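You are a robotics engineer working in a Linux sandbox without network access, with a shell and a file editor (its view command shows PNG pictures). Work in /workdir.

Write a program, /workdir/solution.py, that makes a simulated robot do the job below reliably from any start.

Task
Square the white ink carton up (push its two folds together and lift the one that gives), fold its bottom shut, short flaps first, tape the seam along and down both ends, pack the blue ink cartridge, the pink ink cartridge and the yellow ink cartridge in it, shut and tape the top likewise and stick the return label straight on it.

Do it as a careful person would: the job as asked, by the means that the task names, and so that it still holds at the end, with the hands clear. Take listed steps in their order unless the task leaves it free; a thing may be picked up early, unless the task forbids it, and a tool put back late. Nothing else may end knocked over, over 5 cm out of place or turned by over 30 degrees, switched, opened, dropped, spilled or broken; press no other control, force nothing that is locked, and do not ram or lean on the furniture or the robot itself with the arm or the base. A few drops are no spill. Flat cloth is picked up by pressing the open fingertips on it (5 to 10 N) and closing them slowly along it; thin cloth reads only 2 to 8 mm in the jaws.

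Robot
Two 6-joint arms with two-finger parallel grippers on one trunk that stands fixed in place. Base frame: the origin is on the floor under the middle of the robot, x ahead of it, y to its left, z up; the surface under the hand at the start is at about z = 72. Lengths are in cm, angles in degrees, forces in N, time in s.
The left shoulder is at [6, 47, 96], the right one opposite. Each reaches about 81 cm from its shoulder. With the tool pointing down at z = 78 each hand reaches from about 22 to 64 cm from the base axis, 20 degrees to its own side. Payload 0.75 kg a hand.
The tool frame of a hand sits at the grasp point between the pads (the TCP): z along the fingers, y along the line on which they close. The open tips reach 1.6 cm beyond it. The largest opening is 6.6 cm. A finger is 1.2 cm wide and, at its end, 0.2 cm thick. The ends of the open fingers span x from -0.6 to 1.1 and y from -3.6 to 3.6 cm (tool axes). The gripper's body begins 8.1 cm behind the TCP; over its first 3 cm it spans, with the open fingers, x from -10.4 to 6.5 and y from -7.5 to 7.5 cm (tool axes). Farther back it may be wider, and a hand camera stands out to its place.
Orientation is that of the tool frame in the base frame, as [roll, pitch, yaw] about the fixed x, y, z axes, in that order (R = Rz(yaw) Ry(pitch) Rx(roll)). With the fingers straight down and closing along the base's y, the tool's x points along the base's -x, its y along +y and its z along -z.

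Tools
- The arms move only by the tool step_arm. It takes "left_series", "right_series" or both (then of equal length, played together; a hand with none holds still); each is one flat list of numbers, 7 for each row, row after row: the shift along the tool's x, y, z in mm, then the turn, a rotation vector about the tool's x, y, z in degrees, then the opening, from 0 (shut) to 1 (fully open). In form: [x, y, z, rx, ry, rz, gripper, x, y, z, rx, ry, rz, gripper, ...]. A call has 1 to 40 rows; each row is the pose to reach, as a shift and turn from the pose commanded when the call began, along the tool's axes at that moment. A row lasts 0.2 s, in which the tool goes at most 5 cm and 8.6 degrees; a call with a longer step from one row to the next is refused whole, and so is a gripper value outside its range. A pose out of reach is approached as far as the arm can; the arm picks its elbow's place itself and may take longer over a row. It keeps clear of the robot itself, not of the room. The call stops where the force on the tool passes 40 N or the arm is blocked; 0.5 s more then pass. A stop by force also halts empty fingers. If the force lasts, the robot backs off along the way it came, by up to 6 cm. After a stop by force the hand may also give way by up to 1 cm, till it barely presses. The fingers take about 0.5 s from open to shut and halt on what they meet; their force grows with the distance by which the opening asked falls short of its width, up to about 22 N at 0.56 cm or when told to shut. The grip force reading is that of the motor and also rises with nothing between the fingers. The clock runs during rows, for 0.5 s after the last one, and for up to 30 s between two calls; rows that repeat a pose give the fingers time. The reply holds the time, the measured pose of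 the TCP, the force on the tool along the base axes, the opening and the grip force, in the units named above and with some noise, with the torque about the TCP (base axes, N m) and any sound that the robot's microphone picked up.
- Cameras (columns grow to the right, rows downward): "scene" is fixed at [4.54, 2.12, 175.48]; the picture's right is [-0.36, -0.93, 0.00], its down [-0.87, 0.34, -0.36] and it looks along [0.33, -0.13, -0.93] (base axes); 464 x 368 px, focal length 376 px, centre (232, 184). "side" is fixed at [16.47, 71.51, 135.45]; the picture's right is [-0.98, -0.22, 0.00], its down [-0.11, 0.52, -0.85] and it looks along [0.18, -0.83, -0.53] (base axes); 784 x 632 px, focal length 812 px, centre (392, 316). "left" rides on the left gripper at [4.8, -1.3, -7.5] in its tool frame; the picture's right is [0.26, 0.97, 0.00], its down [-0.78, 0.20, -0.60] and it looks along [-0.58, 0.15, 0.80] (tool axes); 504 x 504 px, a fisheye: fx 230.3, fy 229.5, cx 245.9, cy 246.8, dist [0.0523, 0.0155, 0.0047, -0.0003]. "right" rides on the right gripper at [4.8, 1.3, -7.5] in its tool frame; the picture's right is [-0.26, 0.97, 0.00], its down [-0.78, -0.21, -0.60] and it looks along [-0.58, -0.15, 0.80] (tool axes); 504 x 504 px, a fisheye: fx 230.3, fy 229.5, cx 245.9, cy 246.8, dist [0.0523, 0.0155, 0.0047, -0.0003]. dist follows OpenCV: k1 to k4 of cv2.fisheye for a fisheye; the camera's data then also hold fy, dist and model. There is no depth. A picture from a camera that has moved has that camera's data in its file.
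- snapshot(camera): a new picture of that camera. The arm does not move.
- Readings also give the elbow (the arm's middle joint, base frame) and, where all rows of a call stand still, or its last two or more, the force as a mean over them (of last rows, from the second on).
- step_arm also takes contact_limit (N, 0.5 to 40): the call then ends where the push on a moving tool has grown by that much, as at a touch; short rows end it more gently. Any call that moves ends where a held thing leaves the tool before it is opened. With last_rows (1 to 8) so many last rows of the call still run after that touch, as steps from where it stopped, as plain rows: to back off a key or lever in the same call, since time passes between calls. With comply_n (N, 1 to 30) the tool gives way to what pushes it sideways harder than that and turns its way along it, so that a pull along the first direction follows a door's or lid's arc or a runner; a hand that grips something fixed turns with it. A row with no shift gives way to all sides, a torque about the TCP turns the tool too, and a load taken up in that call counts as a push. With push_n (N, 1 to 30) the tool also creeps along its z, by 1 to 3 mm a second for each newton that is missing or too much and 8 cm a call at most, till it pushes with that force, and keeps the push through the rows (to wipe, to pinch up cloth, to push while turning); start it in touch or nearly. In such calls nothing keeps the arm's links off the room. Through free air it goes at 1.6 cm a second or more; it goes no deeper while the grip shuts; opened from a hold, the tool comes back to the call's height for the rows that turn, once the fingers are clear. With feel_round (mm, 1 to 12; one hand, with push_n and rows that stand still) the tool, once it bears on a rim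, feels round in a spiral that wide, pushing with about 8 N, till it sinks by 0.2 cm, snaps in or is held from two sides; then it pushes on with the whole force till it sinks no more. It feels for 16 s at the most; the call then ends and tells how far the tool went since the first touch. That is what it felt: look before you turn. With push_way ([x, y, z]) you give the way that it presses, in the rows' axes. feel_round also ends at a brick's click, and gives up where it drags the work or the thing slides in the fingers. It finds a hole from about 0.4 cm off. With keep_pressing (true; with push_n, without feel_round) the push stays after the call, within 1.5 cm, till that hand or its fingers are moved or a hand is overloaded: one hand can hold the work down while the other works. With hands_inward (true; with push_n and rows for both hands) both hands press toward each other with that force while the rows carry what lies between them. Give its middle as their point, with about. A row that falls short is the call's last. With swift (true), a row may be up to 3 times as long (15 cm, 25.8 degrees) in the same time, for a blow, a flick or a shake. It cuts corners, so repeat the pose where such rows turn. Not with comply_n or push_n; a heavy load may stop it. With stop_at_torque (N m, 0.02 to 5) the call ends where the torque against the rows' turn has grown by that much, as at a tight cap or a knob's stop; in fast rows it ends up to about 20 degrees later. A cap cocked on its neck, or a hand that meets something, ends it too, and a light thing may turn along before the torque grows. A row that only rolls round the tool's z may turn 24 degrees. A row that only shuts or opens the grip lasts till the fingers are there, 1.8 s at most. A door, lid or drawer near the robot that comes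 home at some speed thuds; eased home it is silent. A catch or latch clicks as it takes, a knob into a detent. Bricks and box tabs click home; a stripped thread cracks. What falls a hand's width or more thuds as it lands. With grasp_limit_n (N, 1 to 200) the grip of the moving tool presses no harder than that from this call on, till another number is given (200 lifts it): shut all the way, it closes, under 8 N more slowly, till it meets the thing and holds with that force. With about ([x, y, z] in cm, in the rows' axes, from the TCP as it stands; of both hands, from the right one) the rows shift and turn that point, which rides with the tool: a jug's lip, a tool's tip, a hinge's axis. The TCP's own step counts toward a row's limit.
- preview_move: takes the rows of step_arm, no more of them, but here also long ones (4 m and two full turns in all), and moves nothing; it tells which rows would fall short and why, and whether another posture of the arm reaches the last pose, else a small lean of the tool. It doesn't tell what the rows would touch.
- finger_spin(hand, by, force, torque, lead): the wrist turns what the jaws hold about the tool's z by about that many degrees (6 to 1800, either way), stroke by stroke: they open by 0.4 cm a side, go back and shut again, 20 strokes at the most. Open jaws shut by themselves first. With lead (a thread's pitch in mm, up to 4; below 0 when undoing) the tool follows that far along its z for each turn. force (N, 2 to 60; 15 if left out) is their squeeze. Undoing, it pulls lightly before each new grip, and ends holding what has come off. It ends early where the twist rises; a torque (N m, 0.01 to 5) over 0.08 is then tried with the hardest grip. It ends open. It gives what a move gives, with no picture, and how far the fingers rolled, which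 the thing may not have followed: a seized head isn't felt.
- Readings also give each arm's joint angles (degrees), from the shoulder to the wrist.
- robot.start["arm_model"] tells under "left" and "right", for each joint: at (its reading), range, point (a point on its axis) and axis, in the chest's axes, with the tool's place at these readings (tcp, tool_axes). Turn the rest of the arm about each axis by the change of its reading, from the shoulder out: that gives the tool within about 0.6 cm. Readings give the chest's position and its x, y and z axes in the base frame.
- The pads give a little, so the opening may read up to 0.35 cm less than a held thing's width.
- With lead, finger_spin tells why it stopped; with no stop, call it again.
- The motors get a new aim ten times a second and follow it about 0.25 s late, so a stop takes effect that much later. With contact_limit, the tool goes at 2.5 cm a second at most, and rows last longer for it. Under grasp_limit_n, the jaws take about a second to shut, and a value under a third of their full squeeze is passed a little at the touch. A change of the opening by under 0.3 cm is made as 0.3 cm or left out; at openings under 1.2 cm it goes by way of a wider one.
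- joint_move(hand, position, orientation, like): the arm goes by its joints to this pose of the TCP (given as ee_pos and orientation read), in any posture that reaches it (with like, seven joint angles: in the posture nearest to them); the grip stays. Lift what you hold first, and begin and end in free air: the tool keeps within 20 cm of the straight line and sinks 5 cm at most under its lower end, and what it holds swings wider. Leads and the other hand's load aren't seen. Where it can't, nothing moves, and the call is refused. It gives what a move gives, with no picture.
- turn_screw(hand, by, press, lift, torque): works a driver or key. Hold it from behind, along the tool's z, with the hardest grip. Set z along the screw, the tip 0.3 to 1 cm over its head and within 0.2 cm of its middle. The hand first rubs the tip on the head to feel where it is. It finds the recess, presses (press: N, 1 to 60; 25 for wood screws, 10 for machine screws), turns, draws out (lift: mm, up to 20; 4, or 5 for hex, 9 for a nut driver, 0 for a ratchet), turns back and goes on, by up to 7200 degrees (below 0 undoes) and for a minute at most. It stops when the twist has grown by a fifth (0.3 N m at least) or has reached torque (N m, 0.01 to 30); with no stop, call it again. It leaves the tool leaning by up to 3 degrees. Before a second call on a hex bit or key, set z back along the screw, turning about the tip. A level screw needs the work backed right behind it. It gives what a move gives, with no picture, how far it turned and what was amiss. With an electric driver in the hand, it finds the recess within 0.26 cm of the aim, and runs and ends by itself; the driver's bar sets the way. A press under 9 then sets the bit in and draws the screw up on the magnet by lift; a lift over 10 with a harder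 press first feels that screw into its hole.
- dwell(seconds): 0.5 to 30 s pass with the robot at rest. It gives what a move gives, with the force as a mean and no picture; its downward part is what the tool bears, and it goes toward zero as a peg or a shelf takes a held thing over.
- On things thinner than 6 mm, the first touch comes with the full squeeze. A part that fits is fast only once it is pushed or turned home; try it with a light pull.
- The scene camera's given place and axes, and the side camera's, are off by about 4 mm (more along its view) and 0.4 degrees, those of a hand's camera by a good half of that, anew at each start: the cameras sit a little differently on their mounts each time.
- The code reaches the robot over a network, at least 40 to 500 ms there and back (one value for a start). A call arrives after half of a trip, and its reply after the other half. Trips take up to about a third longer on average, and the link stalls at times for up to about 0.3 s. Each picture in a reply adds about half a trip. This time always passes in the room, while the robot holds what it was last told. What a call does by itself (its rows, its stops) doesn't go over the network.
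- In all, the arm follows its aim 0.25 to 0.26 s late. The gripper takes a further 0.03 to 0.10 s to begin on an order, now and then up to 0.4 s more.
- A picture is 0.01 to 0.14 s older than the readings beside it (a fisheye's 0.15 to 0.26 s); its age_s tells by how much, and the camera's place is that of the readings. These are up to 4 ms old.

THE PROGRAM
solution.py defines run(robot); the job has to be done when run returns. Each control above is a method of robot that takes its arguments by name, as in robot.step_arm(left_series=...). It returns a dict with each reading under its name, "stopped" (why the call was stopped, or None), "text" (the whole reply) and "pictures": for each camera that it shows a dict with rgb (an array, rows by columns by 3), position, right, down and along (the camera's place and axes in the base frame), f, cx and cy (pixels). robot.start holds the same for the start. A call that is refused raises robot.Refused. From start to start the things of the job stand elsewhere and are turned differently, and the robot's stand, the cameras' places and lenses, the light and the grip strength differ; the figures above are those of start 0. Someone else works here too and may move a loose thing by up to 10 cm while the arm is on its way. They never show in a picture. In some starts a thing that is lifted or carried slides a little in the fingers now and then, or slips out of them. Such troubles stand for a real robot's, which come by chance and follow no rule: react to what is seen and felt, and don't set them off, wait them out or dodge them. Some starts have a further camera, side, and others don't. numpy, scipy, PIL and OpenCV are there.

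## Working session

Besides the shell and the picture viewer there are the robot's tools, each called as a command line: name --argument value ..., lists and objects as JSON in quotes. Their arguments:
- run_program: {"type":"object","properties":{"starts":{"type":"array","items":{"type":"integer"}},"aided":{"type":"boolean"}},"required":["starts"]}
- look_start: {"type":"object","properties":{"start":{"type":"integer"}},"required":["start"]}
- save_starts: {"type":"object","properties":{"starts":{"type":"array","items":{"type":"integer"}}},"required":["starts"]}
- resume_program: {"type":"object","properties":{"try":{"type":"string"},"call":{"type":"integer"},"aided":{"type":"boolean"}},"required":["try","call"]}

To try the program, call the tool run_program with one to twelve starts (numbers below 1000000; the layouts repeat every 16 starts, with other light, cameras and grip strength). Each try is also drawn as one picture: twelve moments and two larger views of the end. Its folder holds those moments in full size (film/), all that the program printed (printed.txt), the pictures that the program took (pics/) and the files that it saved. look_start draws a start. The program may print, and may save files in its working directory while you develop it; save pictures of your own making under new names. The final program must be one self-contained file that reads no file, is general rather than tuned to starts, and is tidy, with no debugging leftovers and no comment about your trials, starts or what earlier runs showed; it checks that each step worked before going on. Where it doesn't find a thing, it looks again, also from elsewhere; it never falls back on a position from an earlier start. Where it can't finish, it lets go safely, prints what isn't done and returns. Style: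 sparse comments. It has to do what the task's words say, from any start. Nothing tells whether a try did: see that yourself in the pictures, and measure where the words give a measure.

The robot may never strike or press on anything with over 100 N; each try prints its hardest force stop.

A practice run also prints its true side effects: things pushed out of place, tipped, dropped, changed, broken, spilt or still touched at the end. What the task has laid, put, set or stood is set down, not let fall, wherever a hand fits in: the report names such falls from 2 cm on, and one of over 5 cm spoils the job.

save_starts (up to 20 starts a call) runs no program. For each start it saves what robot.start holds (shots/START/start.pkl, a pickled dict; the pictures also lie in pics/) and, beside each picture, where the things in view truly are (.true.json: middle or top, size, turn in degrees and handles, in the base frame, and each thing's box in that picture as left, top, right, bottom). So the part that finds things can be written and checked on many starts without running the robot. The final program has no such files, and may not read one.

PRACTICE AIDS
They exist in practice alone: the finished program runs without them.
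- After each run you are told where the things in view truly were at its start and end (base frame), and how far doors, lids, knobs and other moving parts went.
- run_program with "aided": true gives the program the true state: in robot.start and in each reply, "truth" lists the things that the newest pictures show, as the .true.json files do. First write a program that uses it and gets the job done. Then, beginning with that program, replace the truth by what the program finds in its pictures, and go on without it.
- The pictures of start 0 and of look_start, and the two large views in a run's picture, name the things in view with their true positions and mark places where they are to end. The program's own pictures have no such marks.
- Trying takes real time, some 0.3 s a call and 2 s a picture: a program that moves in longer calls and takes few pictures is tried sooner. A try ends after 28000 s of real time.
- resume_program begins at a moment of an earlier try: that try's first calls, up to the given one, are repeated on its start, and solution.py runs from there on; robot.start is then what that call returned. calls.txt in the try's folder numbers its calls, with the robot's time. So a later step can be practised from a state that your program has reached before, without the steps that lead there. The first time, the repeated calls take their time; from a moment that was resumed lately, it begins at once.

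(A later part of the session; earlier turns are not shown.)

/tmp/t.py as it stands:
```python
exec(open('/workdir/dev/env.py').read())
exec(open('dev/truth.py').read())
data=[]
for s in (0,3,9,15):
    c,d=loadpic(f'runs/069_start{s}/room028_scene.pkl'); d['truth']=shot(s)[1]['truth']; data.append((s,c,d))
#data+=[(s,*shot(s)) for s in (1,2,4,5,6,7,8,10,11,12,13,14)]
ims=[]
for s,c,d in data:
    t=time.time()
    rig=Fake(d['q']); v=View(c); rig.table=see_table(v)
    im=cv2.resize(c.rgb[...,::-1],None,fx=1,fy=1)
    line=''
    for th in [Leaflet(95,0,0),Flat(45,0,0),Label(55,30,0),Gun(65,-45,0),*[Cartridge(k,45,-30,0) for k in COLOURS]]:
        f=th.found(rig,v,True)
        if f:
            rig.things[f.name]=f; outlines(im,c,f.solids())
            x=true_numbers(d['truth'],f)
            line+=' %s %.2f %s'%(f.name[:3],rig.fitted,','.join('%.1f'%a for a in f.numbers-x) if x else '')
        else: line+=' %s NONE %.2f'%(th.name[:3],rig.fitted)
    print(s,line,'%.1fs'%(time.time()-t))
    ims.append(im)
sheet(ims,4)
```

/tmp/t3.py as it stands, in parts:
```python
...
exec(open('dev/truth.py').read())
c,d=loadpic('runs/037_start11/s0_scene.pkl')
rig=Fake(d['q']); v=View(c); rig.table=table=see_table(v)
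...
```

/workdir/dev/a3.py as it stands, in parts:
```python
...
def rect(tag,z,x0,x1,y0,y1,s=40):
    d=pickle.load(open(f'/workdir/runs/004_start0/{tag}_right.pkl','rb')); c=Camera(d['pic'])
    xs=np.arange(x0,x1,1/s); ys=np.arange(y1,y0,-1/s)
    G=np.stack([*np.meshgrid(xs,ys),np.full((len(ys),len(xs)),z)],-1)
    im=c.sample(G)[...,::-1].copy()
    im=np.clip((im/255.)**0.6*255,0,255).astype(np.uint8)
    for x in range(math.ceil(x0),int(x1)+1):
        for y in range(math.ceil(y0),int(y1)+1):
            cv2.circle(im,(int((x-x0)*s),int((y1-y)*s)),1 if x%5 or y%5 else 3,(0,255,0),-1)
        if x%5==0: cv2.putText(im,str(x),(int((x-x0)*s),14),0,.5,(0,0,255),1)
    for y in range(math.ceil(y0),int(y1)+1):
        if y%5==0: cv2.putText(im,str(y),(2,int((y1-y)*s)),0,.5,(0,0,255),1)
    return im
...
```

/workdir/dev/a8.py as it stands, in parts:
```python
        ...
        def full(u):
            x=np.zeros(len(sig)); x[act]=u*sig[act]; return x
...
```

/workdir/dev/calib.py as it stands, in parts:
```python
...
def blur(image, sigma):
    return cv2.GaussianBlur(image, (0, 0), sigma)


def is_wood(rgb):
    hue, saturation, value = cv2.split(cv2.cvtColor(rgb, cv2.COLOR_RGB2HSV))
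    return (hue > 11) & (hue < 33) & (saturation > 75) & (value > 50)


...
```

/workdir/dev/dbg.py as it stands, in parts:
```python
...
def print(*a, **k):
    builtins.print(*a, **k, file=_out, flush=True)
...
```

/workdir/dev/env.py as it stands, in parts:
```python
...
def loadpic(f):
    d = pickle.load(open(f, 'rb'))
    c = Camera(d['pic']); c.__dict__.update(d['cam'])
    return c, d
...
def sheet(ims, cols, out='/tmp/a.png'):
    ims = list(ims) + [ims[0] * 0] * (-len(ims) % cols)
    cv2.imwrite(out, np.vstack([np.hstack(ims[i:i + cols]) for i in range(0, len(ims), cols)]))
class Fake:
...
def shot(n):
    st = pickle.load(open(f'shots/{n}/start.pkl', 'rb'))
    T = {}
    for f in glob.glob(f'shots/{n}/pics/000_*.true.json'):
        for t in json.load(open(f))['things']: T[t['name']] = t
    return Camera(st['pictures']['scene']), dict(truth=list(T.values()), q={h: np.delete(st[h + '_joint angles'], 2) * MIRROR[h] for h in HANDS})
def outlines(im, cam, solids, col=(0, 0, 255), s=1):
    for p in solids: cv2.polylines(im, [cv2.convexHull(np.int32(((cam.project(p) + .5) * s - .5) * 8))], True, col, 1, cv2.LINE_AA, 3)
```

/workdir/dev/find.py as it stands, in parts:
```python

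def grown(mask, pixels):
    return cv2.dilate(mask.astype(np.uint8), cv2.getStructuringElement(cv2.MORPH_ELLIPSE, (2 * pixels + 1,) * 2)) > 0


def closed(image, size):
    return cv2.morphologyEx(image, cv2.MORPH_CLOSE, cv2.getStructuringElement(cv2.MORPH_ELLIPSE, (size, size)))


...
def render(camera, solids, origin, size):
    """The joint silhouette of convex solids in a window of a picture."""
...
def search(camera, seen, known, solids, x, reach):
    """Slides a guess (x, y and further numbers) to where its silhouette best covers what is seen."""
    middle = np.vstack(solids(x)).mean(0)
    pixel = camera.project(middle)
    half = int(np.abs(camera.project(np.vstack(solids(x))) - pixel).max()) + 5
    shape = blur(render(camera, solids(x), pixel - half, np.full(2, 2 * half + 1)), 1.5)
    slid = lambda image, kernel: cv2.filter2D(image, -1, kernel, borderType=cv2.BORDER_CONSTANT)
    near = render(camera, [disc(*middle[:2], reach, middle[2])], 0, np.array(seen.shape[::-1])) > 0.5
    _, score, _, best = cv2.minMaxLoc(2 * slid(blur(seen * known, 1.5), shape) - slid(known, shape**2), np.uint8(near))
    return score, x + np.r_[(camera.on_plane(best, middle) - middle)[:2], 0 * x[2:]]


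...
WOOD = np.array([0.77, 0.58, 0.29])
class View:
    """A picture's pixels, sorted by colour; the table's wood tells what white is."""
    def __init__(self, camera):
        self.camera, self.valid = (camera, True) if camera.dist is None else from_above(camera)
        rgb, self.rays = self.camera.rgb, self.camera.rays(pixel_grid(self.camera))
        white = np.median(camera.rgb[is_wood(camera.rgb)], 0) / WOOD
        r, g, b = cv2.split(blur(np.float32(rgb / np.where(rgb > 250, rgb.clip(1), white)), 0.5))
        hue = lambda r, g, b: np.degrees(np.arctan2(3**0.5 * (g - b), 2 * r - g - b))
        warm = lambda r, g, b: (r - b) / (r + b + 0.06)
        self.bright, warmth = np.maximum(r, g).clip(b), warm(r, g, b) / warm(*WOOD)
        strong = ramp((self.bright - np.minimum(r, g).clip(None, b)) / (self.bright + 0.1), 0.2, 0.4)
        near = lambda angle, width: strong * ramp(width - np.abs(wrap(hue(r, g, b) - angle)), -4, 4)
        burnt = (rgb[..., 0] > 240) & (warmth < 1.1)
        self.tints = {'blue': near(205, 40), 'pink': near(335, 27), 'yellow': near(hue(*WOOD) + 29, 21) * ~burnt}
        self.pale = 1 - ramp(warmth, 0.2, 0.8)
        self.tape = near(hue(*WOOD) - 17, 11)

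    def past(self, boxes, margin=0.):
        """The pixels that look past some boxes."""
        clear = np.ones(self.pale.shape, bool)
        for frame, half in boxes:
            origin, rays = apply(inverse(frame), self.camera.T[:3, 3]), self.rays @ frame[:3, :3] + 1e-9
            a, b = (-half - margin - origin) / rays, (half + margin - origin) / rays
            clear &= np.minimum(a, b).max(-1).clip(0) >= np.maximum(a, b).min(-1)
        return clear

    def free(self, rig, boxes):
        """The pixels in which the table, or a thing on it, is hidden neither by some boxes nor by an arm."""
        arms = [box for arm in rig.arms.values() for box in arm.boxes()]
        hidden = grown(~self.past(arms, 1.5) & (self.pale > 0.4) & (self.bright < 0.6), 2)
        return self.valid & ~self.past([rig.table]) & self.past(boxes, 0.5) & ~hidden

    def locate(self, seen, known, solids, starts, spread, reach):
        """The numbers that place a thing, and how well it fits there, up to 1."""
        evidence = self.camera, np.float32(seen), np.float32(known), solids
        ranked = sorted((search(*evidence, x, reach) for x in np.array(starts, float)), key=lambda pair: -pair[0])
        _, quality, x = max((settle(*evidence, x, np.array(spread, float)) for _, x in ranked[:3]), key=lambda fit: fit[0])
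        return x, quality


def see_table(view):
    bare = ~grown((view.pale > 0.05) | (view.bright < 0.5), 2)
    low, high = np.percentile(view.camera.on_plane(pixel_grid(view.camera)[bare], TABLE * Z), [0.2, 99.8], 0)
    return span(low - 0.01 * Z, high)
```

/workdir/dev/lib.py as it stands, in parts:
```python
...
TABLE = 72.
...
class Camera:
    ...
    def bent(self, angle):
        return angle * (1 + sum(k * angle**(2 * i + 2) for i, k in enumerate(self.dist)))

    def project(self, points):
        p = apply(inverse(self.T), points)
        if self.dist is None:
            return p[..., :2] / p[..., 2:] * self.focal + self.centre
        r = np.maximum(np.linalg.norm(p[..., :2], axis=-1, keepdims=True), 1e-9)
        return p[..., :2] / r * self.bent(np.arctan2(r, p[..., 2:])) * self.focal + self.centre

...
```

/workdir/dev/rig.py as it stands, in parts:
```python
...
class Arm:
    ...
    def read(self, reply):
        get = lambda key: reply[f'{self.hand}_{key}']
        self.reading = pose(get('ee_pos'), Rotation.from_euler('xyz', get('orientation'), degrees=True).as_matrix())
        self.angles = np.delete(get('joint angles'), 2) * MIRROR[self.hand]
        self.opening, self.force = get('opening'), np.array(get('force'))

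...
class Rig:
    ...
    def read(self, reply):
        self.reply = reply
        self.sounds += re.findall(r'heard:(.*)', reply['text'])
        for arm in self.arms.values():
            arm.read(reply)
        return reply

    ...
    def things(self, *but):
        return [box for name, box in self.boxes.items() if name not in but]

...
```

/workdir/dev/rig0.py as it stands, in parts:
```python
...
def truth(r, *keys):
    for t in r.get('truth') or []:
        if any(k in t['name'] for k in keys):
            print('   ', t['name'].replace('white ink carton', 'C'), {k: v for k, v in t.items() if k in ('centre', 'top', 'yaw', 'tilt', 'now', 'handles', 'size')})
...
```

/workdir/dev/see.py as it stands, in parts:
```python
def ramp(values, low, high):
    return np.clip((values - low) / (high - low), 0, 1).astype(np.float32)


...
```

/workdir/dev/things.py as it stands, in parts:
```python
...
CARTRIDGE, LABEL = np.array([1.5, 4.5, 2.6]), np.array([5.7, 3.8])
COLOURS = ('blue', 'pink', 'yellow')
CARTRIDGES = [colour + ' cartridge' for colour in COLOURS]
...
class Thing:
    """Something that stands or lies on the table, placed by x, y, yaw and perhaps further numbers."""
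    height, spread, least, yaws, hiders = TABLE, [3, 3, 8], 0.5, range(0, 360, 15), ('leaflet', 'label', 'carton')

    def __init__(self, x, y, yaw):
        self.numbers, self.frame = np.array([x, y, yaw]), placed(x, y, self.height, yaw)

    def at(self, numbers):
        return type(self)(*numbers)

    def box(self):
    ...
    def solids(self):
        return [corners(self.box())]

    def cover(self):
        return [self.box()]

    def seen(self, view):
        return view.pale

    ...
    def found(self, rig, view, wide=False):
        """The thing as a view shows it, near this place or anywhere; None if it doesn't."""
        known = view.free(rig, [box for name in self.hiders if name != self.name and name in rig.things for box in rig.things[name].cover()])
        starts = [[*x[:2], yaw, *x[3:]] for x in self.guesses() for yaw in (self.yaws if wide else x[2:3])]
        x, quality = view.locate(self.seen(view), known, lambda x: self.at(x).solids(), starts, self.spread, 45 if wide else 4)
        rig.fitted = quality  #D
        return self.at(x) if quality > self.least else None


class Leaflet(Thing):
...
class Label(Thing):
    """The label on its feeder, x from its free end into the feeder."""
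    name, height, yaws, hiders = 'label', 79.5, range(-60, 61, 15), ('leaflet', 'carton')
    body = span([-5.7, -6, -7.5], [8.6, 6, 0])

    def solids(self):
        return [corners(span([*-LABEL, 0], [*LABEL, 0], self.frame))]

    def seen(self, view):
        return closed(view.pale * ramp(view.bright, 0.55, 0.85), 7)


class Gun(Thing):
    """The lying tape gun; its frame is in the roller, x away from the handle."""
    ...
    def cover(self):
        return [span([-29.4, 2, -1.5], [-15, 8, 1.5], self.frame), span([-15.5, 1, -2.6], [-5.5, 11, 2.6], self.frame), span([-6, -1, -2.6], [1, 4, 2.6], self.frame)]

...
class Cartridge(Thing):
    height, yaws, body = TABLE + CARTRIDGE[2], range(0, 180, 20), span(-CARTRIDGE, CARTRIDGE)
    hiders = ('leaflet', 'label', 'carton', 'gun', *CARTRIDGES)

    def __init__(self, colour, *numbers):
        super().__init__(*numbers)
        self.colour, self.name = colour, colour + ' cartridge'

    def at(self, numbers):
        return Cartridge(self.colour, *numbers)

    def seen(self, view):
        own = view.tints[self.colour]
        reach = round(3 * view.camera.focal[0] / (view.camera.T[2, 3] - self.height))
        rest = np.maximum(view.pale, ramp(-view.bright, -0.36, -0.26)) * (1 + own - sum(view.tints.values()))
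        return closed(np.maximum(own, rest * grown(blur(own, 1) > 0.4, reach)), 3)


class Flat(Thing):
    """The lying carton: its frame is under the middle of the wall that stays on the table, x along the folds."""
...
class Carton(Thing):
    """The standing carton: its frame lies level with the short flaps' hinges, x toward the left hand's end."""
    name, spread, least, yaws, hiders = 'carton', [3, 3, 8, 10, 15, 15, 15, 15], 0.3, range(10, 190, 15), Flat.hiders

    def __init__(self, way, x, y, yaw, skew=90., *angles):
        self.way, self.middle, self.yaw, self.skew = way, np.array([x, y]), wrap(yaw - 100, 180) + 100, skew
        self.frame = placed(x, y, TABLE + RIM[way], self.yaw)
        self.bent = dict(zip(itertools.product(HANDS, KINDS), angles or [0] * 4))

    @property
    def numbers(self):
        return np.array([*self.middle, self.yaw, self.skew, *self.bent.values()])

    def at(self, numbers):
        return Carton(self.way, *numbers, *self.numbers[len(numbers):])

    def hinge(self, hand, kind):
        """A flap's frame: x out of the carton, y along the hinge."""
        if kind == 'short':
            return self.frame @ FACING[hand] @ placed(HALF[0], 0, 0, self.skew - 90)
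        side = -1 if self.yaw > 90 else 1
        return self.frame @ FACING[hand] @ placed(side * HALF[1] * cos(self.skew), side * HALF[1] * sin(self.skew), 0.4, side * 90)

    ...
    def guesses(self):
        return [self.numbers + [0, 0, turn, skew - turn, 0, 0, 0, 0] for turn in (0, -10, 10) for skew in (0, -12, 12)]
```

View /tmp/a.png

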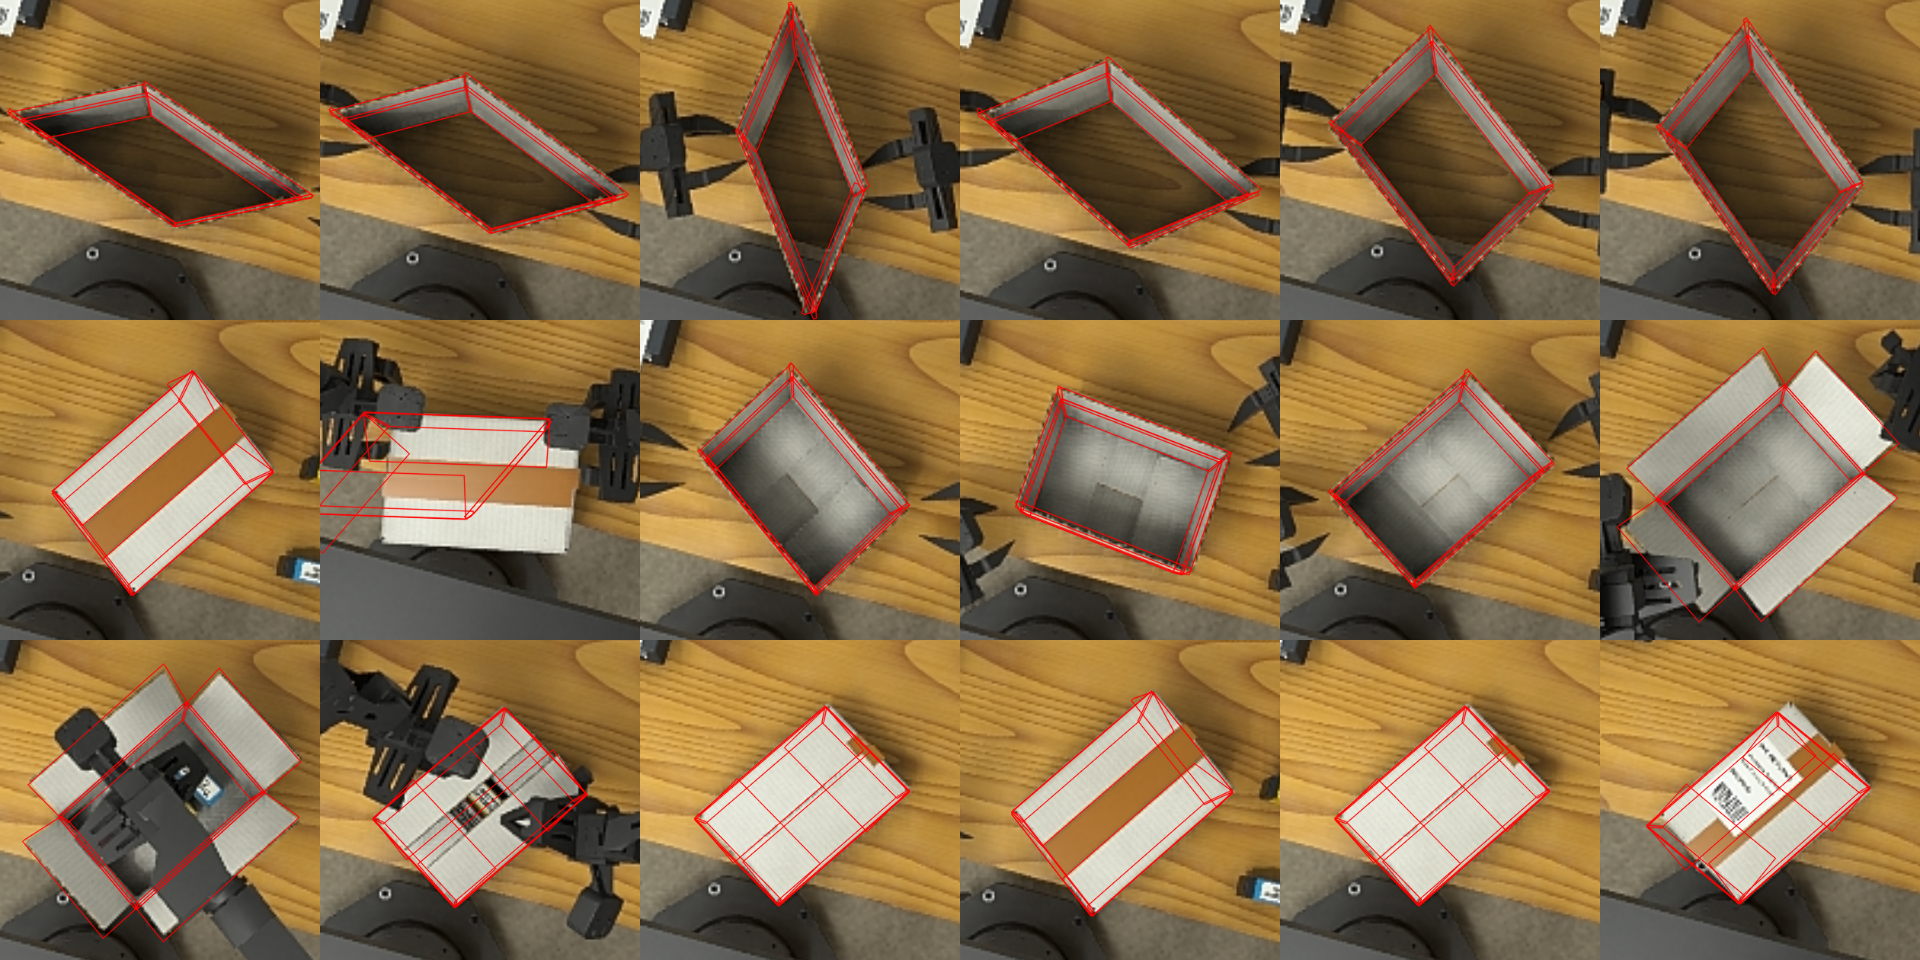

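```bash
cd /workdir; python3 - <<'E'
t=open('dev/things.py').read()
t=t.replace("name, spread, least, yaws, hiders = 'carton', [3, 3, 8, 10, 15, 15, 15, 15], 0.3, range(10, 190, 15), Flat.hiders","name, yaws, hiders = 'carton', range(10, 190, 10), Flat.hiders")
t=t.replace('''    def at(self, numbers):
        return Carton(''','''    @property
    def spread(self):
        return [3, 3, 8, 10 if self.way == 'down' else 3, *[0.1 if angle > 89 else 12 for angle in self.bent.values()]]

    def at(self, numbers):
        return Carton(''')
t=t.replace("45 if wide else 4)","45 if wide else 12)")
t=t.replace("for yaw in (self.yaws if wide else x[2:3])]","for yaw in (self.yaws if wide else x[2] + np.array([-10, 0, 10]))]")
t=t.replace("return [self.numbers + [0, 0, turn, skew - turn, 0, 0, 0, 0] for turn in (0, -10, 10) for skew in (0, -12, 12)]","return [self.numbers + np.eye(8)[3] * self.spread[3] * more for more in (-2, -1, 0, 1, 2)]")
open('dev/things.py','w').write(t)
s=open('dev/find.py').read()
s=s.replace("& self.past(boxes, 0.5) & ~hidden","& self.past(boxes, 0.5) & ~hidden & ~grown(self.tape > 0.7, 1)")
s=s.replace("""    shape = blur(render(camera, solids(x), pixel - half, np.full(2, 2 * half + 1)), 1.5)""","""    sigma = max(1.5, half / 20)
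    shape = blur(render(camera, solids(x), pixel - half, np.full(2, 2 * half + 1)), sigma)""").replace("blur(seen * known, 1.5)","blur(seen * known, sigma)").replace(".max()) + 5\n",".max()) + 7\n")
open('dev/find.py','w').write(s)
E
python3 /tmp/t3.py; python3 /tmp/t.py; ls runs/0[3-6]*/*right.pkl | sed 's/runs.//; s/_start11//; s/_right.pkl//' | grep -v '/p[0-9]' | tr '\n' ' '
```

```text
037/pre 0.88 carton 37.9,-2.5,70.2,46.5,2,1,0,1 err 0.2,-0.1,-0.8,-0.6,2,nan,0,0 0.7s | wide 0.39 None
037/t47 0.87 carton 38.4,-2.1,67.3,51.8,2,1,1,-1 err 0.1,0.3,-0.7,-0.6,2,1,1,-2 0.7s | wide 0.37 None
037/t135 0.79 carton 37.7,-2.6,36.6,135.3,2,1,9,-0 err -0.2,-0.4,0.6,0.3,2,1,9,-1 0.8s | wide 0.12 None
037/t90 0.85 carton 39.3,-2.1,63.1,63.4,3,2,-1,-2 err -0.0,0.3,-0.9,-1.8,3,2,-1,-2 0.7s | wide 0.22 None
037/b80 0.90 carton 37.5,-2.2,51.8,97.4,3,1,-0,0 err 0.1,-0.0,-2.2,3.1,3,1,-0,-0 0.6s | wide 0.34 None
037/b95 0.87 carton 37.7,-2.3,49.4,105.8,3,1,-1,-0 err 0.1,-0.1,-1.6,2.3,3,1,-1,-1 0.6s | wide 0.34 None
054/s0 0.40 None 0.5s | wide 0.40 None
054/x 0.68 carton 29.9,1.3,97.5,85.1,90,90,90,90 err -0.7,3.4,-3.5,-2.4,0,-0,-2,nan 0.6s | wide 0.77 [-3.12  0.58 67.65 18.63]
056/s0 0.92 carton 40.7,-3.9,54.2,93.6,2,-0,1,2 err 0.4,-0.1,-1.8,1.0,2,-1,1,2 0.6s | wide 0.92 [-0.03  0.17 -0.02  0.02]
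056/see 0.93 carton 40.7,-6.0,82.9,92.3,2,3,0,0 err -0.0,-0.1,-0.1,-0.3,3,2,-0,0 0.7s | wide 0.93 [ 0.    0.05  0.05 -0.35]
058/s0 0.93 carton 40.8,-5.8,145.8,92.7,2,3,0,1 err 0.0,0.0,-0.2,0.1,2,3,0,0 0.7s | wide 0.93 [ 0.1  -0.    0.14 -0.23]
058/02splayed 0.91 carton 39.6,-5.5,145.5,91.1,-50,-35,-39,-39 err 0.0,-0.1,-0.5,-1.5,-12,1,-0,0 0.7s | wide 0.91 [ 0.01  0.02  0.05 -0.1 ]
058/11packed 0.79 carton 39.3,-6.1,146.7,87.7,-42,-39,-40,-40 err -0.1,-0.2,1.7,-4.9,-4,-4,-2,-1 0.6s | wide 0.80 [ 0.    0.01 -0.    0.02]
058/21shut 0.90 carton 38.3,-5.8,144.7,92.2,70,68,70,70 err -0.3,-0.1,-1.3,-0.4,-23,16,-19,19 0.7s | wide 0.90 [ 0.09 -0.02  0.31  0.57]
060/see 0.92 carton 38.0,-5.2,145.1,92.6,90,90,90,90 err 0.2,-0.2,0.1,2.6,nan,nan,nan,nan 0.7s | wide 0.92 [-0.    0.   -0.05 -0.17]
053/look 0.36 None 0.6s | wide 0.36 None
060/03end 0.92 carton 38.0,-5.2,145.1,92.8,90,90,90,90 err 0.2,-0.2,0.1,2.8,nan,nan,nan,nan 0.7s | wide 0.92 [ 0.01 -0.02  0.07 -0.18]
068/11end 0.79 carton 34.6,-2.6,144.6,92.4,90,90,90,90 err 0.3,-0.2,-0.4,2.4,nan,nan,nan,nan 0.7s | wide 0.80 [ 0.04 -0.06  0.01 -0.77]
0  lea 0.92  car 0.95 0.0,-0.0,0.2,-0.1 lab 1.00 0.1,-0.1,-0.5 gun 0.76 0.0,0.1,0.5 blu 0.96 0.0,-0.2,-0.5 pin 0.92 -0.2,0.1,2.4 yel 0.70 0.1,-0.0,0.7 2.8s
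3  lea 0.92  car 0.95 -0.0,-0.3,-0.1,1.2 lab 1.00 0.2,-0.4,0.4 gun 0.73 -0.2,-0.8,-1.0 blu 0.92 -0.0,-0.6,0.0 pin 0.93 -0.1,-0.8,1.1 yel 0.63 0.1,-0.4,-4.4 2.8s
9  lea 0.93  car 0.96 -0.6,0.2,0.1,3.8 lab 1.01 -0.6,0.2,0.1 gun 0.68 -0.2,-0.2,-0.6 blu 0.88 -0.4,-0.3,1.1 pin 0.95 -0.6,-0.2,4.5 yel 0.71 -0.5,0.5,-2.0 2.8s
15  lea 0.95  car 0.95 0.3,0.1,0.2,0.7 lab 1.00 0.4,0.0,-0.6 gun 0.74 0.7,0.4,1.0 blu 0.82 0.6,-0.4,-0.8 pin 0.92 0.5,-0.5,-0.2 yel 0.79 0.3,-0.1,-1.5 2.8s
031_start0/t7 034/in 034/pre 034/shut 046/g 047/along 047/press 050/at 050/g 055/ck_upright.pkl 060/fish456 060/fish458 060/fish466 060/fish478 060/fish484 060/fish491 060/fish495 061/fish459 061/fish467 061/fish470 061/fish473 061/fish476 061/fish479 061/fish482 061/fish485 061/fish488 061/fish491 061/fish494 061/fish497 061/fish500 061/fish503 061/fish506 061/fish512 061/fish515 061/fish518 061/fish521 061/fish524 061/fish527 061/fish530 061/fish533 061/fish536 061/fish539 061/fish542 061/fish545 061/fish548 061/fish551 061/fish556 062/v0 062/v1 062/v2 062/v3 062/v4 063/fish523 063/fish526 063/fish529 063/fish532 063/fish535 063/fish538 063/fish541 063/fish544 063/fish547 063/fish550 063/fish553 064/fish523 064/fish526 064/fish529 064/fish532 064/fish535 064/fish538 064/fish541 064/fish544 064/fish547 064/fish552 064/fish555 064/fish558 068/10done 
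```

```bash
cd /workdir; cat > /tmp/t4.py <<'E'
exec(open('/workdir/dev/env.py').read())
ims=[]
for f in ['054/s0','054/x','068/11end','053/s0']:
    c,d=loadpic('runs/%s_start11/%s_scene.pkl'%tuple(f.split('/')))
    v=View(c)
    white=np.median(c.rgb[is_wood(c.rgb)],0)/WOOD
    r,g,b=cv2.split(blur(np.float32(c.rgb/white),0.5))
    hue=np.degrees(np.arctan2(3**0.5*(g-b),2*r-g-b))
    H=cv2.applyColorMap(np.uint8(((hue-15)/30).clip(0,1)*255),cv2.COLORMAP_JET)
    ims+=[cv2.resize(i[110:270,170:410],None,fx=2,fy=2) for i in (c.rgb[...,::-1],H,np.uint8(np.dstack([v.tape*255]*3)),np.uint8(np.dstack([v.pale*255]*3)))]
sheet(ims,4)
E
python3 /tmp/t4.py
```

```text
(no output)
```

View /tmp/a.png

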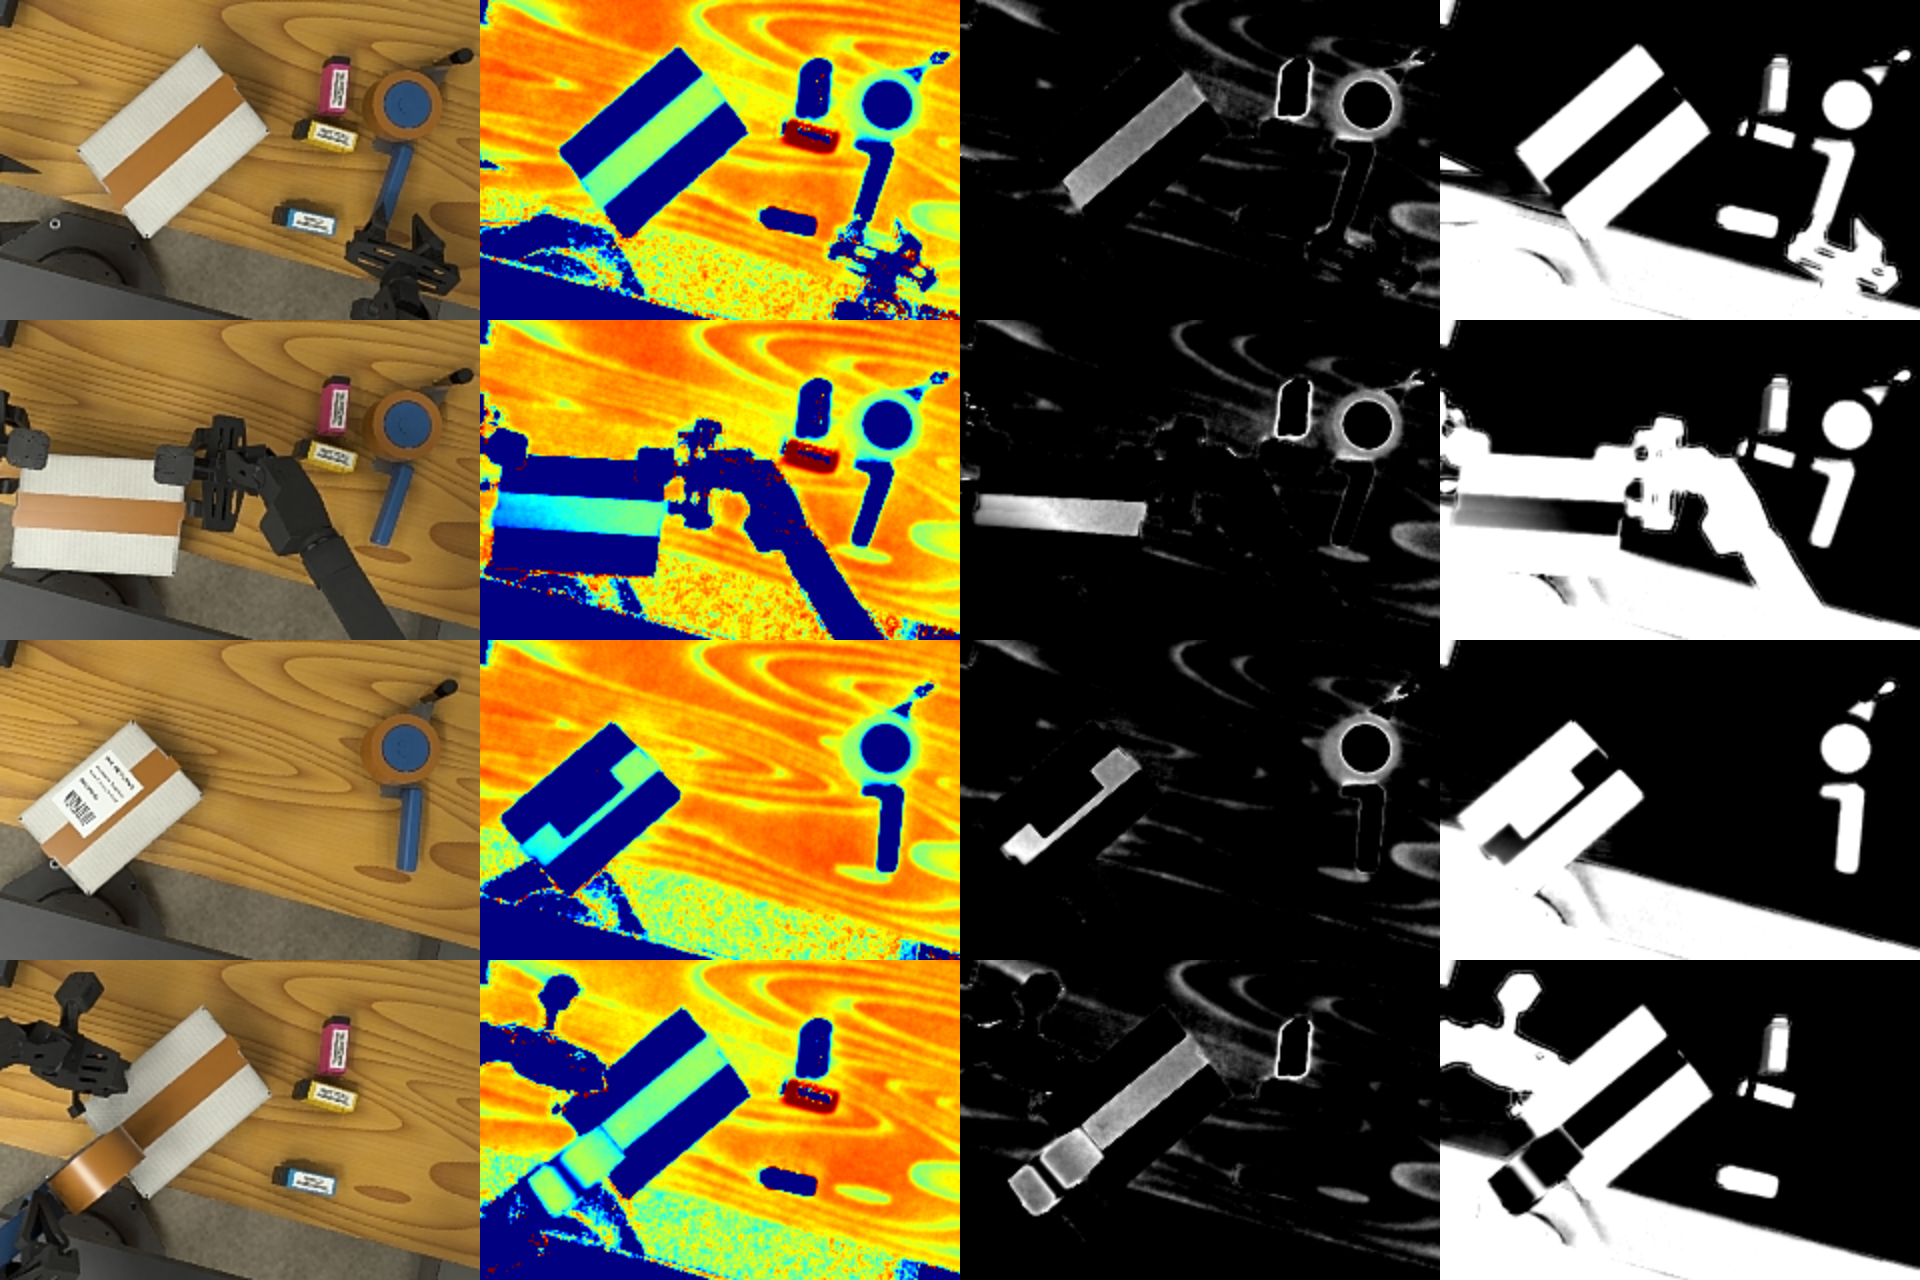

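```bash
cd /workdir; python3 - <<'E'
t=open('dev/things.py').read()
t=t.replace("    height, spread, least, yaws, hiders = TABLE, [3, 3, 8], 0.5, range(0, 360, 15), ('leaflet', 'label', 'carton')","    height, spread, yaws, marks = TABLE, [3, 3, 8], range(0, 360, 15), 0")
t=t.replace("""        x, quality = view.locate(self.seen(view), known,""","""        seen = closed(np.float32(self.seen(view) * known), view.pixels(self.marks / 2))
        x, quality = view.locate(seen, known,""").replace("quality > self.least","quality > 0.5")
t=t.replace("closed(view.pale * ramp(view.bright, 0.55, 0.85), 7)","view.pale * ramp(view.bright, 0.55, 0.85)")
t=t.replace("""name, height, yaws, hiders = 'label', 79.5, range(-60, 61, 15), ('leaflet', 'carton')""","""name, height, yaws, marks, hiders = 'label', 79.5, range(-60, 61, 15), 2, ('leaflet', 'carton')""")
t=t.replace("""        reach = round(3 * view.camera.focal[0] / (view.camera.T[2, 3] - self.height))
""","").replace("closed(np.maximum(own, rest * grown(blur(own, 1) > 0.4, reach)), 3)","np.maximum(own, rest * grown(blur(own, 1) > 0.4, view.pixels(3)))")
t=t.replace("height, yaws, body = TABLE + CARTRIDGE[2], range(0, 180, 20), span","height, yaws, marks, body = TABLE + CARTRIDGE[2], range(0, 180, 20), 0.8, span")
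t=t.replace('''    def at(self, numbers):
        return Carton(''','''    @property
    def marks(self):
        return 10 * (min(self.bent.values()) > 89)

    def at(self, numbers):
        return Carton(''')
t=t.replace("name, yaws, hiders = 'carton', range(10, 190, 10), Flat.hiders","name, yaws, hiders = 'carton', range(10, 190, 6), Flat.hiders")
open('dev/things.py','w').write(t)
s=open('dev/find.py').read()
s=s.replace(" & ~grown(self.tape > 0.7, 1)","").replace("        self.tape = near(hue(*WOOD) - 17, 11)\n","")
s=s.replace('''def grown(mask, pixels):
    return cv2.dilate(mask.astype(np.uint8), cv2.getStructuringElement(cv2.MORPH_ELLIPSE, (2 * pixels + 1,) * 2)) > 0


def closed(image, size):
    return cv2.morphologyEx(image, cv2.MORPH_CLOSE, cv2.getStructuringElement(cv2.MORPH_ELLIPSE, (size, size)))
''','''def brush(pixels):
    return cv2.getStructuringElement(cv2.MORPH_ELLIPSE, (2 * pixels + 1,) * 2)


def grown(mask, pixels):
    return cv2.dilate(np.uint8(mask), brush(pixels)) > 0


def closed(image, pixels):
    return cv2.morphologyEx(np.float32(image), cv2.MORPH_CLOSE, brush(pixels))
''')
s=s.replace('''    def past(self''','''    def pixels(self, length):
        return round(length * self.camera.focal[0] / (self.camera.T[2, 3] - TABLE - 4))

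    def past(self''')
open('dev/find.py','w').write(s)
t=open('dev/things.py').read()
t=t.replace("closed(np.float32(self.seen(view) * known),","closed(self.seen(view) * known,")
open('dev/things.py','w').write(t)
E
python3 /tmp/t3.py | cut -c1-150; python3 /tmp/t.py
cat > /tmp/t5.py <<'E'
exec(open('/workdir/dev/env.py').read())
exec(open('dev/truth.py').read())
ims=[]
for s in (0,9):
    c,d=loadpic(f'runs/069_start{s}/room028_scene.pkl'); T=shot(s)[1]['truth']
    rig=Fake(d['q']); v=View(c); rig.table=see_table(v)
    for th in [Leaflet(95,0,0),Flat(45,0,0),Label(55,30,0),Gun(65,-45,0),*[Cartridge(k,45,-30,0) for k in COLOURS]]:
        f=th.found(rig,v,True); rig.things[f.name]=f
    for n in ('011','014','017','026'):
        c,d=loadpic(f'runs/069_start{s}/p{n}_right.pkl')
        arm=Fake(d['q']); arm.table=rig.table; arm.things=rig.things
        # recalibrated camera pose
        ck=sorted(glob.glob(f'runs/069_start{s}/ck_*'))
        v=View(c); im=v.camera.rgb[...,::-1].copy(); line=''
        for name in ['gun',*CARTRIDGES]:
            f=rig.things[name].found(arm,v)
            line+=' %s %.2f %s'%(name[:3],arm.fitted,f and f.numbers-rig.things[name].numbers)
            if f: outlines(im,v.camera,f.solids())
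        print(s,n,line); ims.append(im)
sheet(ims,4)
E
python3 /tmp/t5.py
```

```text
037/pre 0.87 carton 37.9,-2.5,70.0,46.7,3,1,1,1 err 0.2,-0.1,-1.0,-0.4,2,nan,1,0 0.9s | wide 0.42 None
037/t47 0.87 carton 38.4,-2.2,67.3,51.8,2,1,1,-1 err 0.1,0.3,-0.7,-0.6,2,1,1,-1 0.8s | wide 0.34 None
037/t135 0.78 carton 37.7,-2.6,36.6,135.2,2,1,9,-0 err -0.2,-0.4,0.6,0.2,2,0,9,-1 0.8s | wide 0.12 None
037/t90 0.86 carton 39.3,-2.1,63.0,63.8,3,2,-1,-1 err -0.0,0.3,-1.0,-1.4,3,2,-1,-2 0.7s | wide 0.19 None
037/b80 0.89 carton 37.5,-2.2,51.8,97.1,3,1,-1,0 err 0.1,0.0,-2.2,2.8,3,1,-1,-0 0.6s | wide 0.35 None
037/b95 0.87 carton 37.7,-2.3,49.1,106.1,3,1,-1,-0 err 0.1,-0.0,-1.9,2.6,3,1,-1,-1 0.7s | wide 0.29 None
054/s0 0.95 carton 39.9,-10.3,145.0,88.6,90,90,90,90 err -0.1,-0.2,-1.0,1.1,0,-0,-2,-0 0.7s | wide 0.95 [ 0.03 -0.01  0.07 -0.15]
054/x 0.59 carton 30.4,-2.2,101.1,91.3,90,90,90,90 err -0.2,0.0,0.1,3.8,0,-0,-2,-0 0.6s | wide 0.59 [-0.01  0.04 -0.09  0.06]
056/s0 0.93 carton 40.7,-3.9,54.2,93.6,2,-0,1,2 err 0.4,-0.1,-1.8,1.0,2,-1,0,2 0.6s | wide 0.92 [-0.   -0.04 -0.2   0.02]
056/see 0.93 carton 40.7,-6.0,82.9,92.3,2,3,0,0 err -0.0,-0.1,-0.1,-0.3,3,2,0,0 0.8s | wide 0.93 [-0.02 -0.02  0.07 -0.09]
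058/s0 0.93 carton 40.8,-5.8,145.9,91.7,1,3,0,1 err 0.0,0.0,-0.1,-0.9,2,2,-0,0 0.8s | wide 0.93 [-0.    0.02  0.04 -0.14]
058/02splayed 0.91 carton 39.6,-5.5,145.5,91.1,-50,-35,-39,-39 err 0.0,-0.1,-0.5,-1.5,-12,1,-0,0 0.7s | wide 0.92 [ 0.01  0.01  0.13 -0.42]
058/11packed 0.79 carton 39.3,-6.1,146.7,87.7,-42,-39,-40,-40 err -0.1,-0.2,1.7,-4.9,-4,-4,-2,-1 0.7s | wide 0.79 [ 0.07  0.03 -0.56  1.23]
058/21shut 0.90 carton 38.3,-5.8,144.7,92.2,70,68,70,70 err -0.3,-0.1,-1.3,-0.4,-23,16,-19,19 0.7s | wide 0.90 [ 0.04 -0.01  0.21  0.23]
060/see 0.95 carton 38.0,-5.2,145.1,92.8,90,90,90,90 err 0.2,-0.2,0.1,2.8,nan,nan,nan,nan 0.7s | wide 0.95 [-0.01  0.02  0.02 -0.2 ]
053/look 0.95 carton 39.9,-10.3,145.1,88.5,90,90,90,90 err -0.1,-0.2,-0.9,1.0,0,-0,-2,-0 0.7s | wide 0.95 [-0.    0.   -0.14  0.1 ]
060/03end 0.95 carton 38.0,-5.2,145.0,93.0,90,90,90,90 err 0.2,-0.2,0.0,3.0,nan,nan,nan,nan 0.8s | wide 0.95 [ 0.    0.   -0.04  0.11]
068/11end 0.93 carton 34.6,-2.7,144.4,92.3,90,90,90,90 err 0.3,-0.3,-0.6,2.3,nan,nan,nan,nan 0.7s | wide 0.93 [ 0.02 -0.01  0.2  -0.1 ]
0  lea 0.87  car 0.95 0.0,-0.0,0.2,-0.1 lab 1.00 0.1,-0.0,-0.1 gun 0.73 0.2,0.3,1.1 blu 0.96 0.0,-0.2,0.2 pin 0.79 0.1,-0.1,-1.4 yel 0.70 0.1,-0.1,-1.0 3.0s
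3  lea 0.86  car 0.95 -0.0,-0.3,-0.1,1.2 lab 1.00 0.2,-0.3,0.3 gun 0.68 -0.2,-0.4,-0.0 blu 0.92 -0.0,-0.6,0.1 pin 0.76 -0.1,-0.5,0.3 yel 0.63 0.1,-0.4,-4.4 3.0s
9  lea 0.90  car 0.96 -0.6,0.2,0.1,3.8 lab 1.01 -0.6,0.3,0.9 gun 0.64 -0.4,-0.0,-0.2 blu 0.88 -0.4,-0.3,1.1 pin 0.83 -0.5,0.0,1.1 yel 0.71 -0.5,0.4,-0.7 3.0s
15  lea 0.90  car 0.95 0.3,0.1,0.2,0.7 lab 1.00 0.3,0.1,-0.4 gun 0.70 0.5,0.3,0.9 blu 0.83 0.6,-0.4,-0.3 pin 0.75 0.4,-0.2,0.9 yel 0.79 0.3,-0.1,0.8 3.1s
0 011  gun 0.00 None blu 0.00 None pin 0.91 [-0.91  0.04 -1.52] yel 0.46 None
0 014  gun 0.37 None blu 0.00 None pin 0.01 None yel 0.62 [-1.25  0.94 -3.64]
0 017  gun 0.81 [-2.25  0.91 -1.25] blu 0.65 [-1.38  1.27 -0.25] pin 0.82 [-1.31  0.21 -6.11] yel 0.24 None
0 026  gun 0.90 [-0.38  0.19 -2.42] blu 0.00 None pin 0.00 None yel 0.00 None
9 011  gun 0.00 None blu 0.78 [ 0.16 -0.92  0.01] pin 0.75 [-0.86 -1.2  11.74] yel 0.56 [-0.08 -0.78 -0.65]
9 014  gun -0.00 None blu 0.87 [ 1.21 -1.77  0.11] pin 0.84 [ 1.32 -0.2   1.63] yel 0.30 None
9 017  gun 0.04 None blu 0.78 [ 1.64 -0.36 -0.74] pin 0.78 [ 2.46 -1.31 -1.27] yel 0.87 [ 1.53 -0.87  0.39]
9 026  gun 0.84 [3.32 0.09 0.36] blu 0.00 None pin 0.00 None yel 0.00 None
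```

View /tmp/a.png

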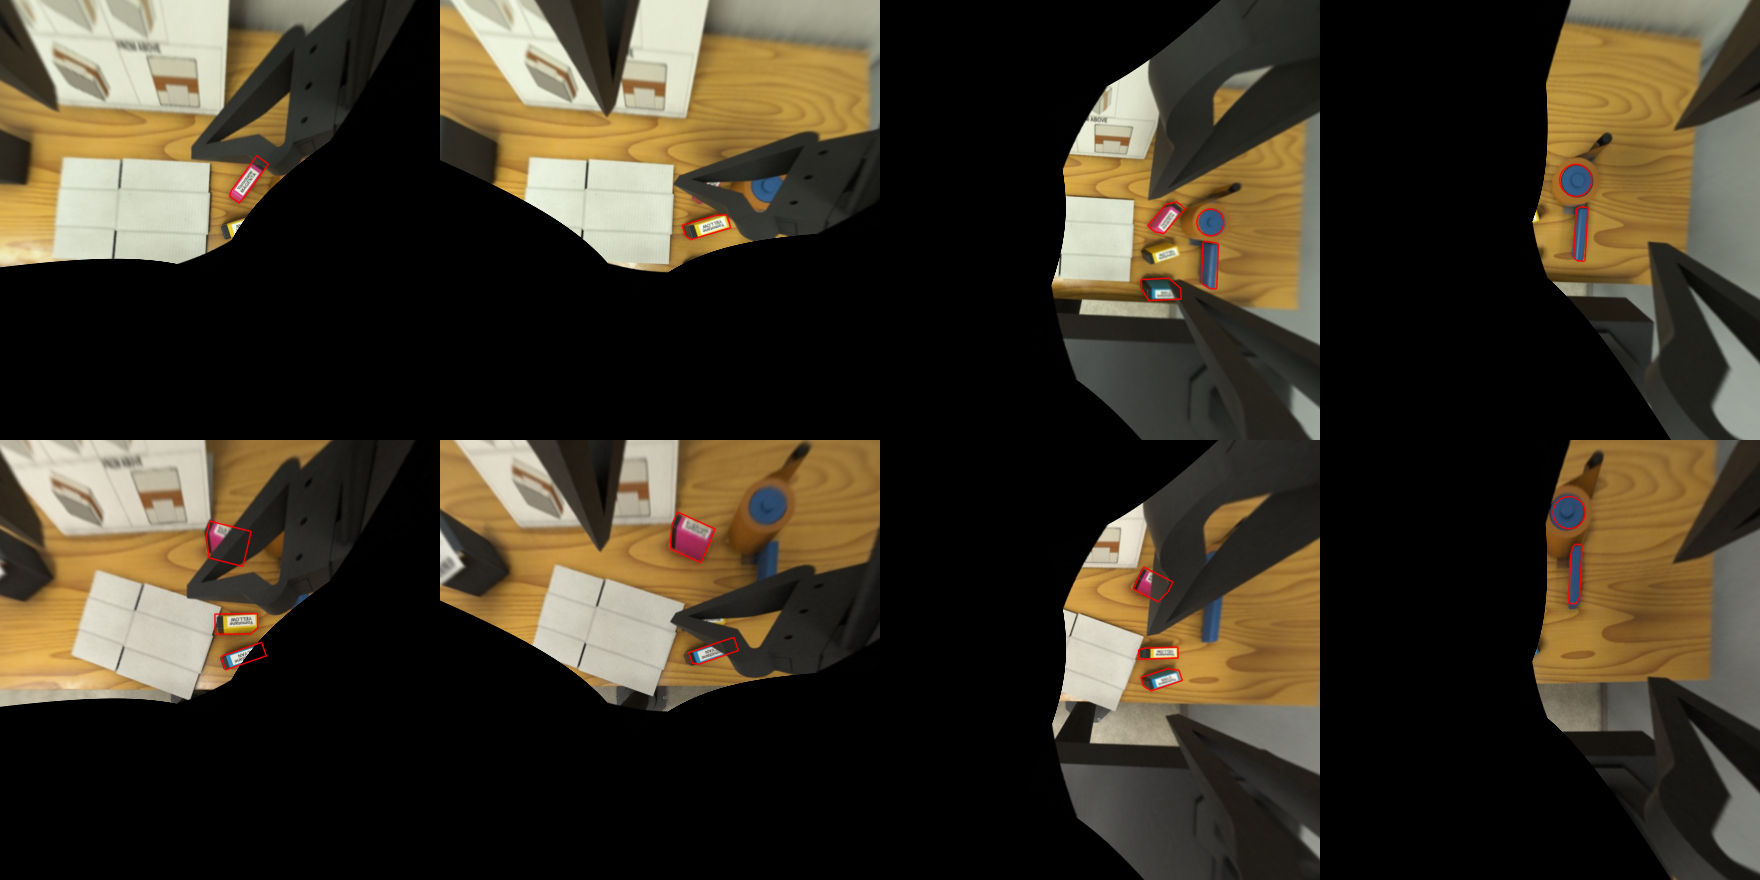

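```bash
cd /workdir; cat > /tmp/t6.py <<'E'
exec(open('/workdir/dev/env.py').read())
exec(open('dev/truth.py').read())
ims=[]
for s,n in ((0,'room028_scene'),(3,'room028_scene'),(9,'room028_scene'),(15,'room028_scene'),(0,'p017_right'),(9,'p017_right'),(3,'p017_right'),(15,'p017_right')):
    c,d=loadpic(f'runs/069_start{s}/{n}.pkl'); T=shot(s)[1]['truth']
    v=View(c); rgb=v.camera.rgb
    white=np.median(c.rgb[is_wood(c.rgb)],0)/WOOD
    r,g,b=cv2.split(blur(np.float32(rgb/np.where(rgb>250,rgb.clip(1),white)),0.5))
    hue=np.degrees(np.arctan2(3**0.5*(g-b),2*r-g-b)); w=(r-b)/(r+b+.06)/(0.48/1.12)
    t=next(t for t in T if t['name']=='yellow ink cartridge')
    u,vv=v.camera.project(t['centre']).round().astype(int)
    H=cv2.applyColorMap(np.uint8(((hue-30)/30).clip(0,1)*255),cv2.COLORMAP_JET)
    W=cv2.applyColorMap(np.uint8((w/2).clip(0,1)*255),cv2.COLORMAP_JET)
    ims+=[cv2.resize(i[vv-30:vv+30,u-30:u+30],None,fx=4,fy=4,interpolation=0) for i in (rgb[...,::-1],H,W,np.uint8(np.dstack([v.tints['yellow']*255]*3)))]
sheet(ims,8)
c,d=loadpic('runs/037_start11/b80_scene.pkl')
rig=Fake(d['q']); v=View(c); rig.table=see_table(v)
for th in [Leaflet(95,0,0),Label(55,30,0),Gun(65,-45,0),*[Cartridge(k,45,-30,0) for k in COLOURS]]:
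    f=th.found(rig,v,True)
    if f: rig.things[f.name]=f
known=v.free(rig,[b for t in rig.things.values() for b in t.cover()])
C=Carton('down',45,0,0,95)
for yaw in (40,46,52,58,100,140):
    print(search(c,np.float32(v.pale*known),np.float32(known),lambda x:C.at(x).solids(),C.at([45,0,yaw]).numbers,45))
E
python3 /tmp/t6.py
```

```text
(635.86669921875, array([37.19, -2.15, 40.  , 95.  ,  0.  ,  0.  ,  0.  ,  0.  ]))
(740.5281982421875, array([37.19, -2.15, 46.  , 95.  ,  0.  ,  0.  ,  0.  ,  0.  ]))
(783.081298828125, array([37.26, -2.42, 52.  , 95.  ,  0.  ,  0.  ,  0.  ,  0.  ]))
(766.1807861328125, array([37.26, -2.42, 58.  , 95.  ,  0.  ,  0.  ,  0.  ,  0.  ]))
(38.971466064453125, array([ 18.47,   7.95, 100.  ,  95.  ,   0.  ,   0.  ,   0.  ,   0.  ]))
(321.438720703125, array([ 36.89,   2.43, 140.  ,  95.  ,   0.  ,   0.  ,   0.  ,   0.  ]))
```

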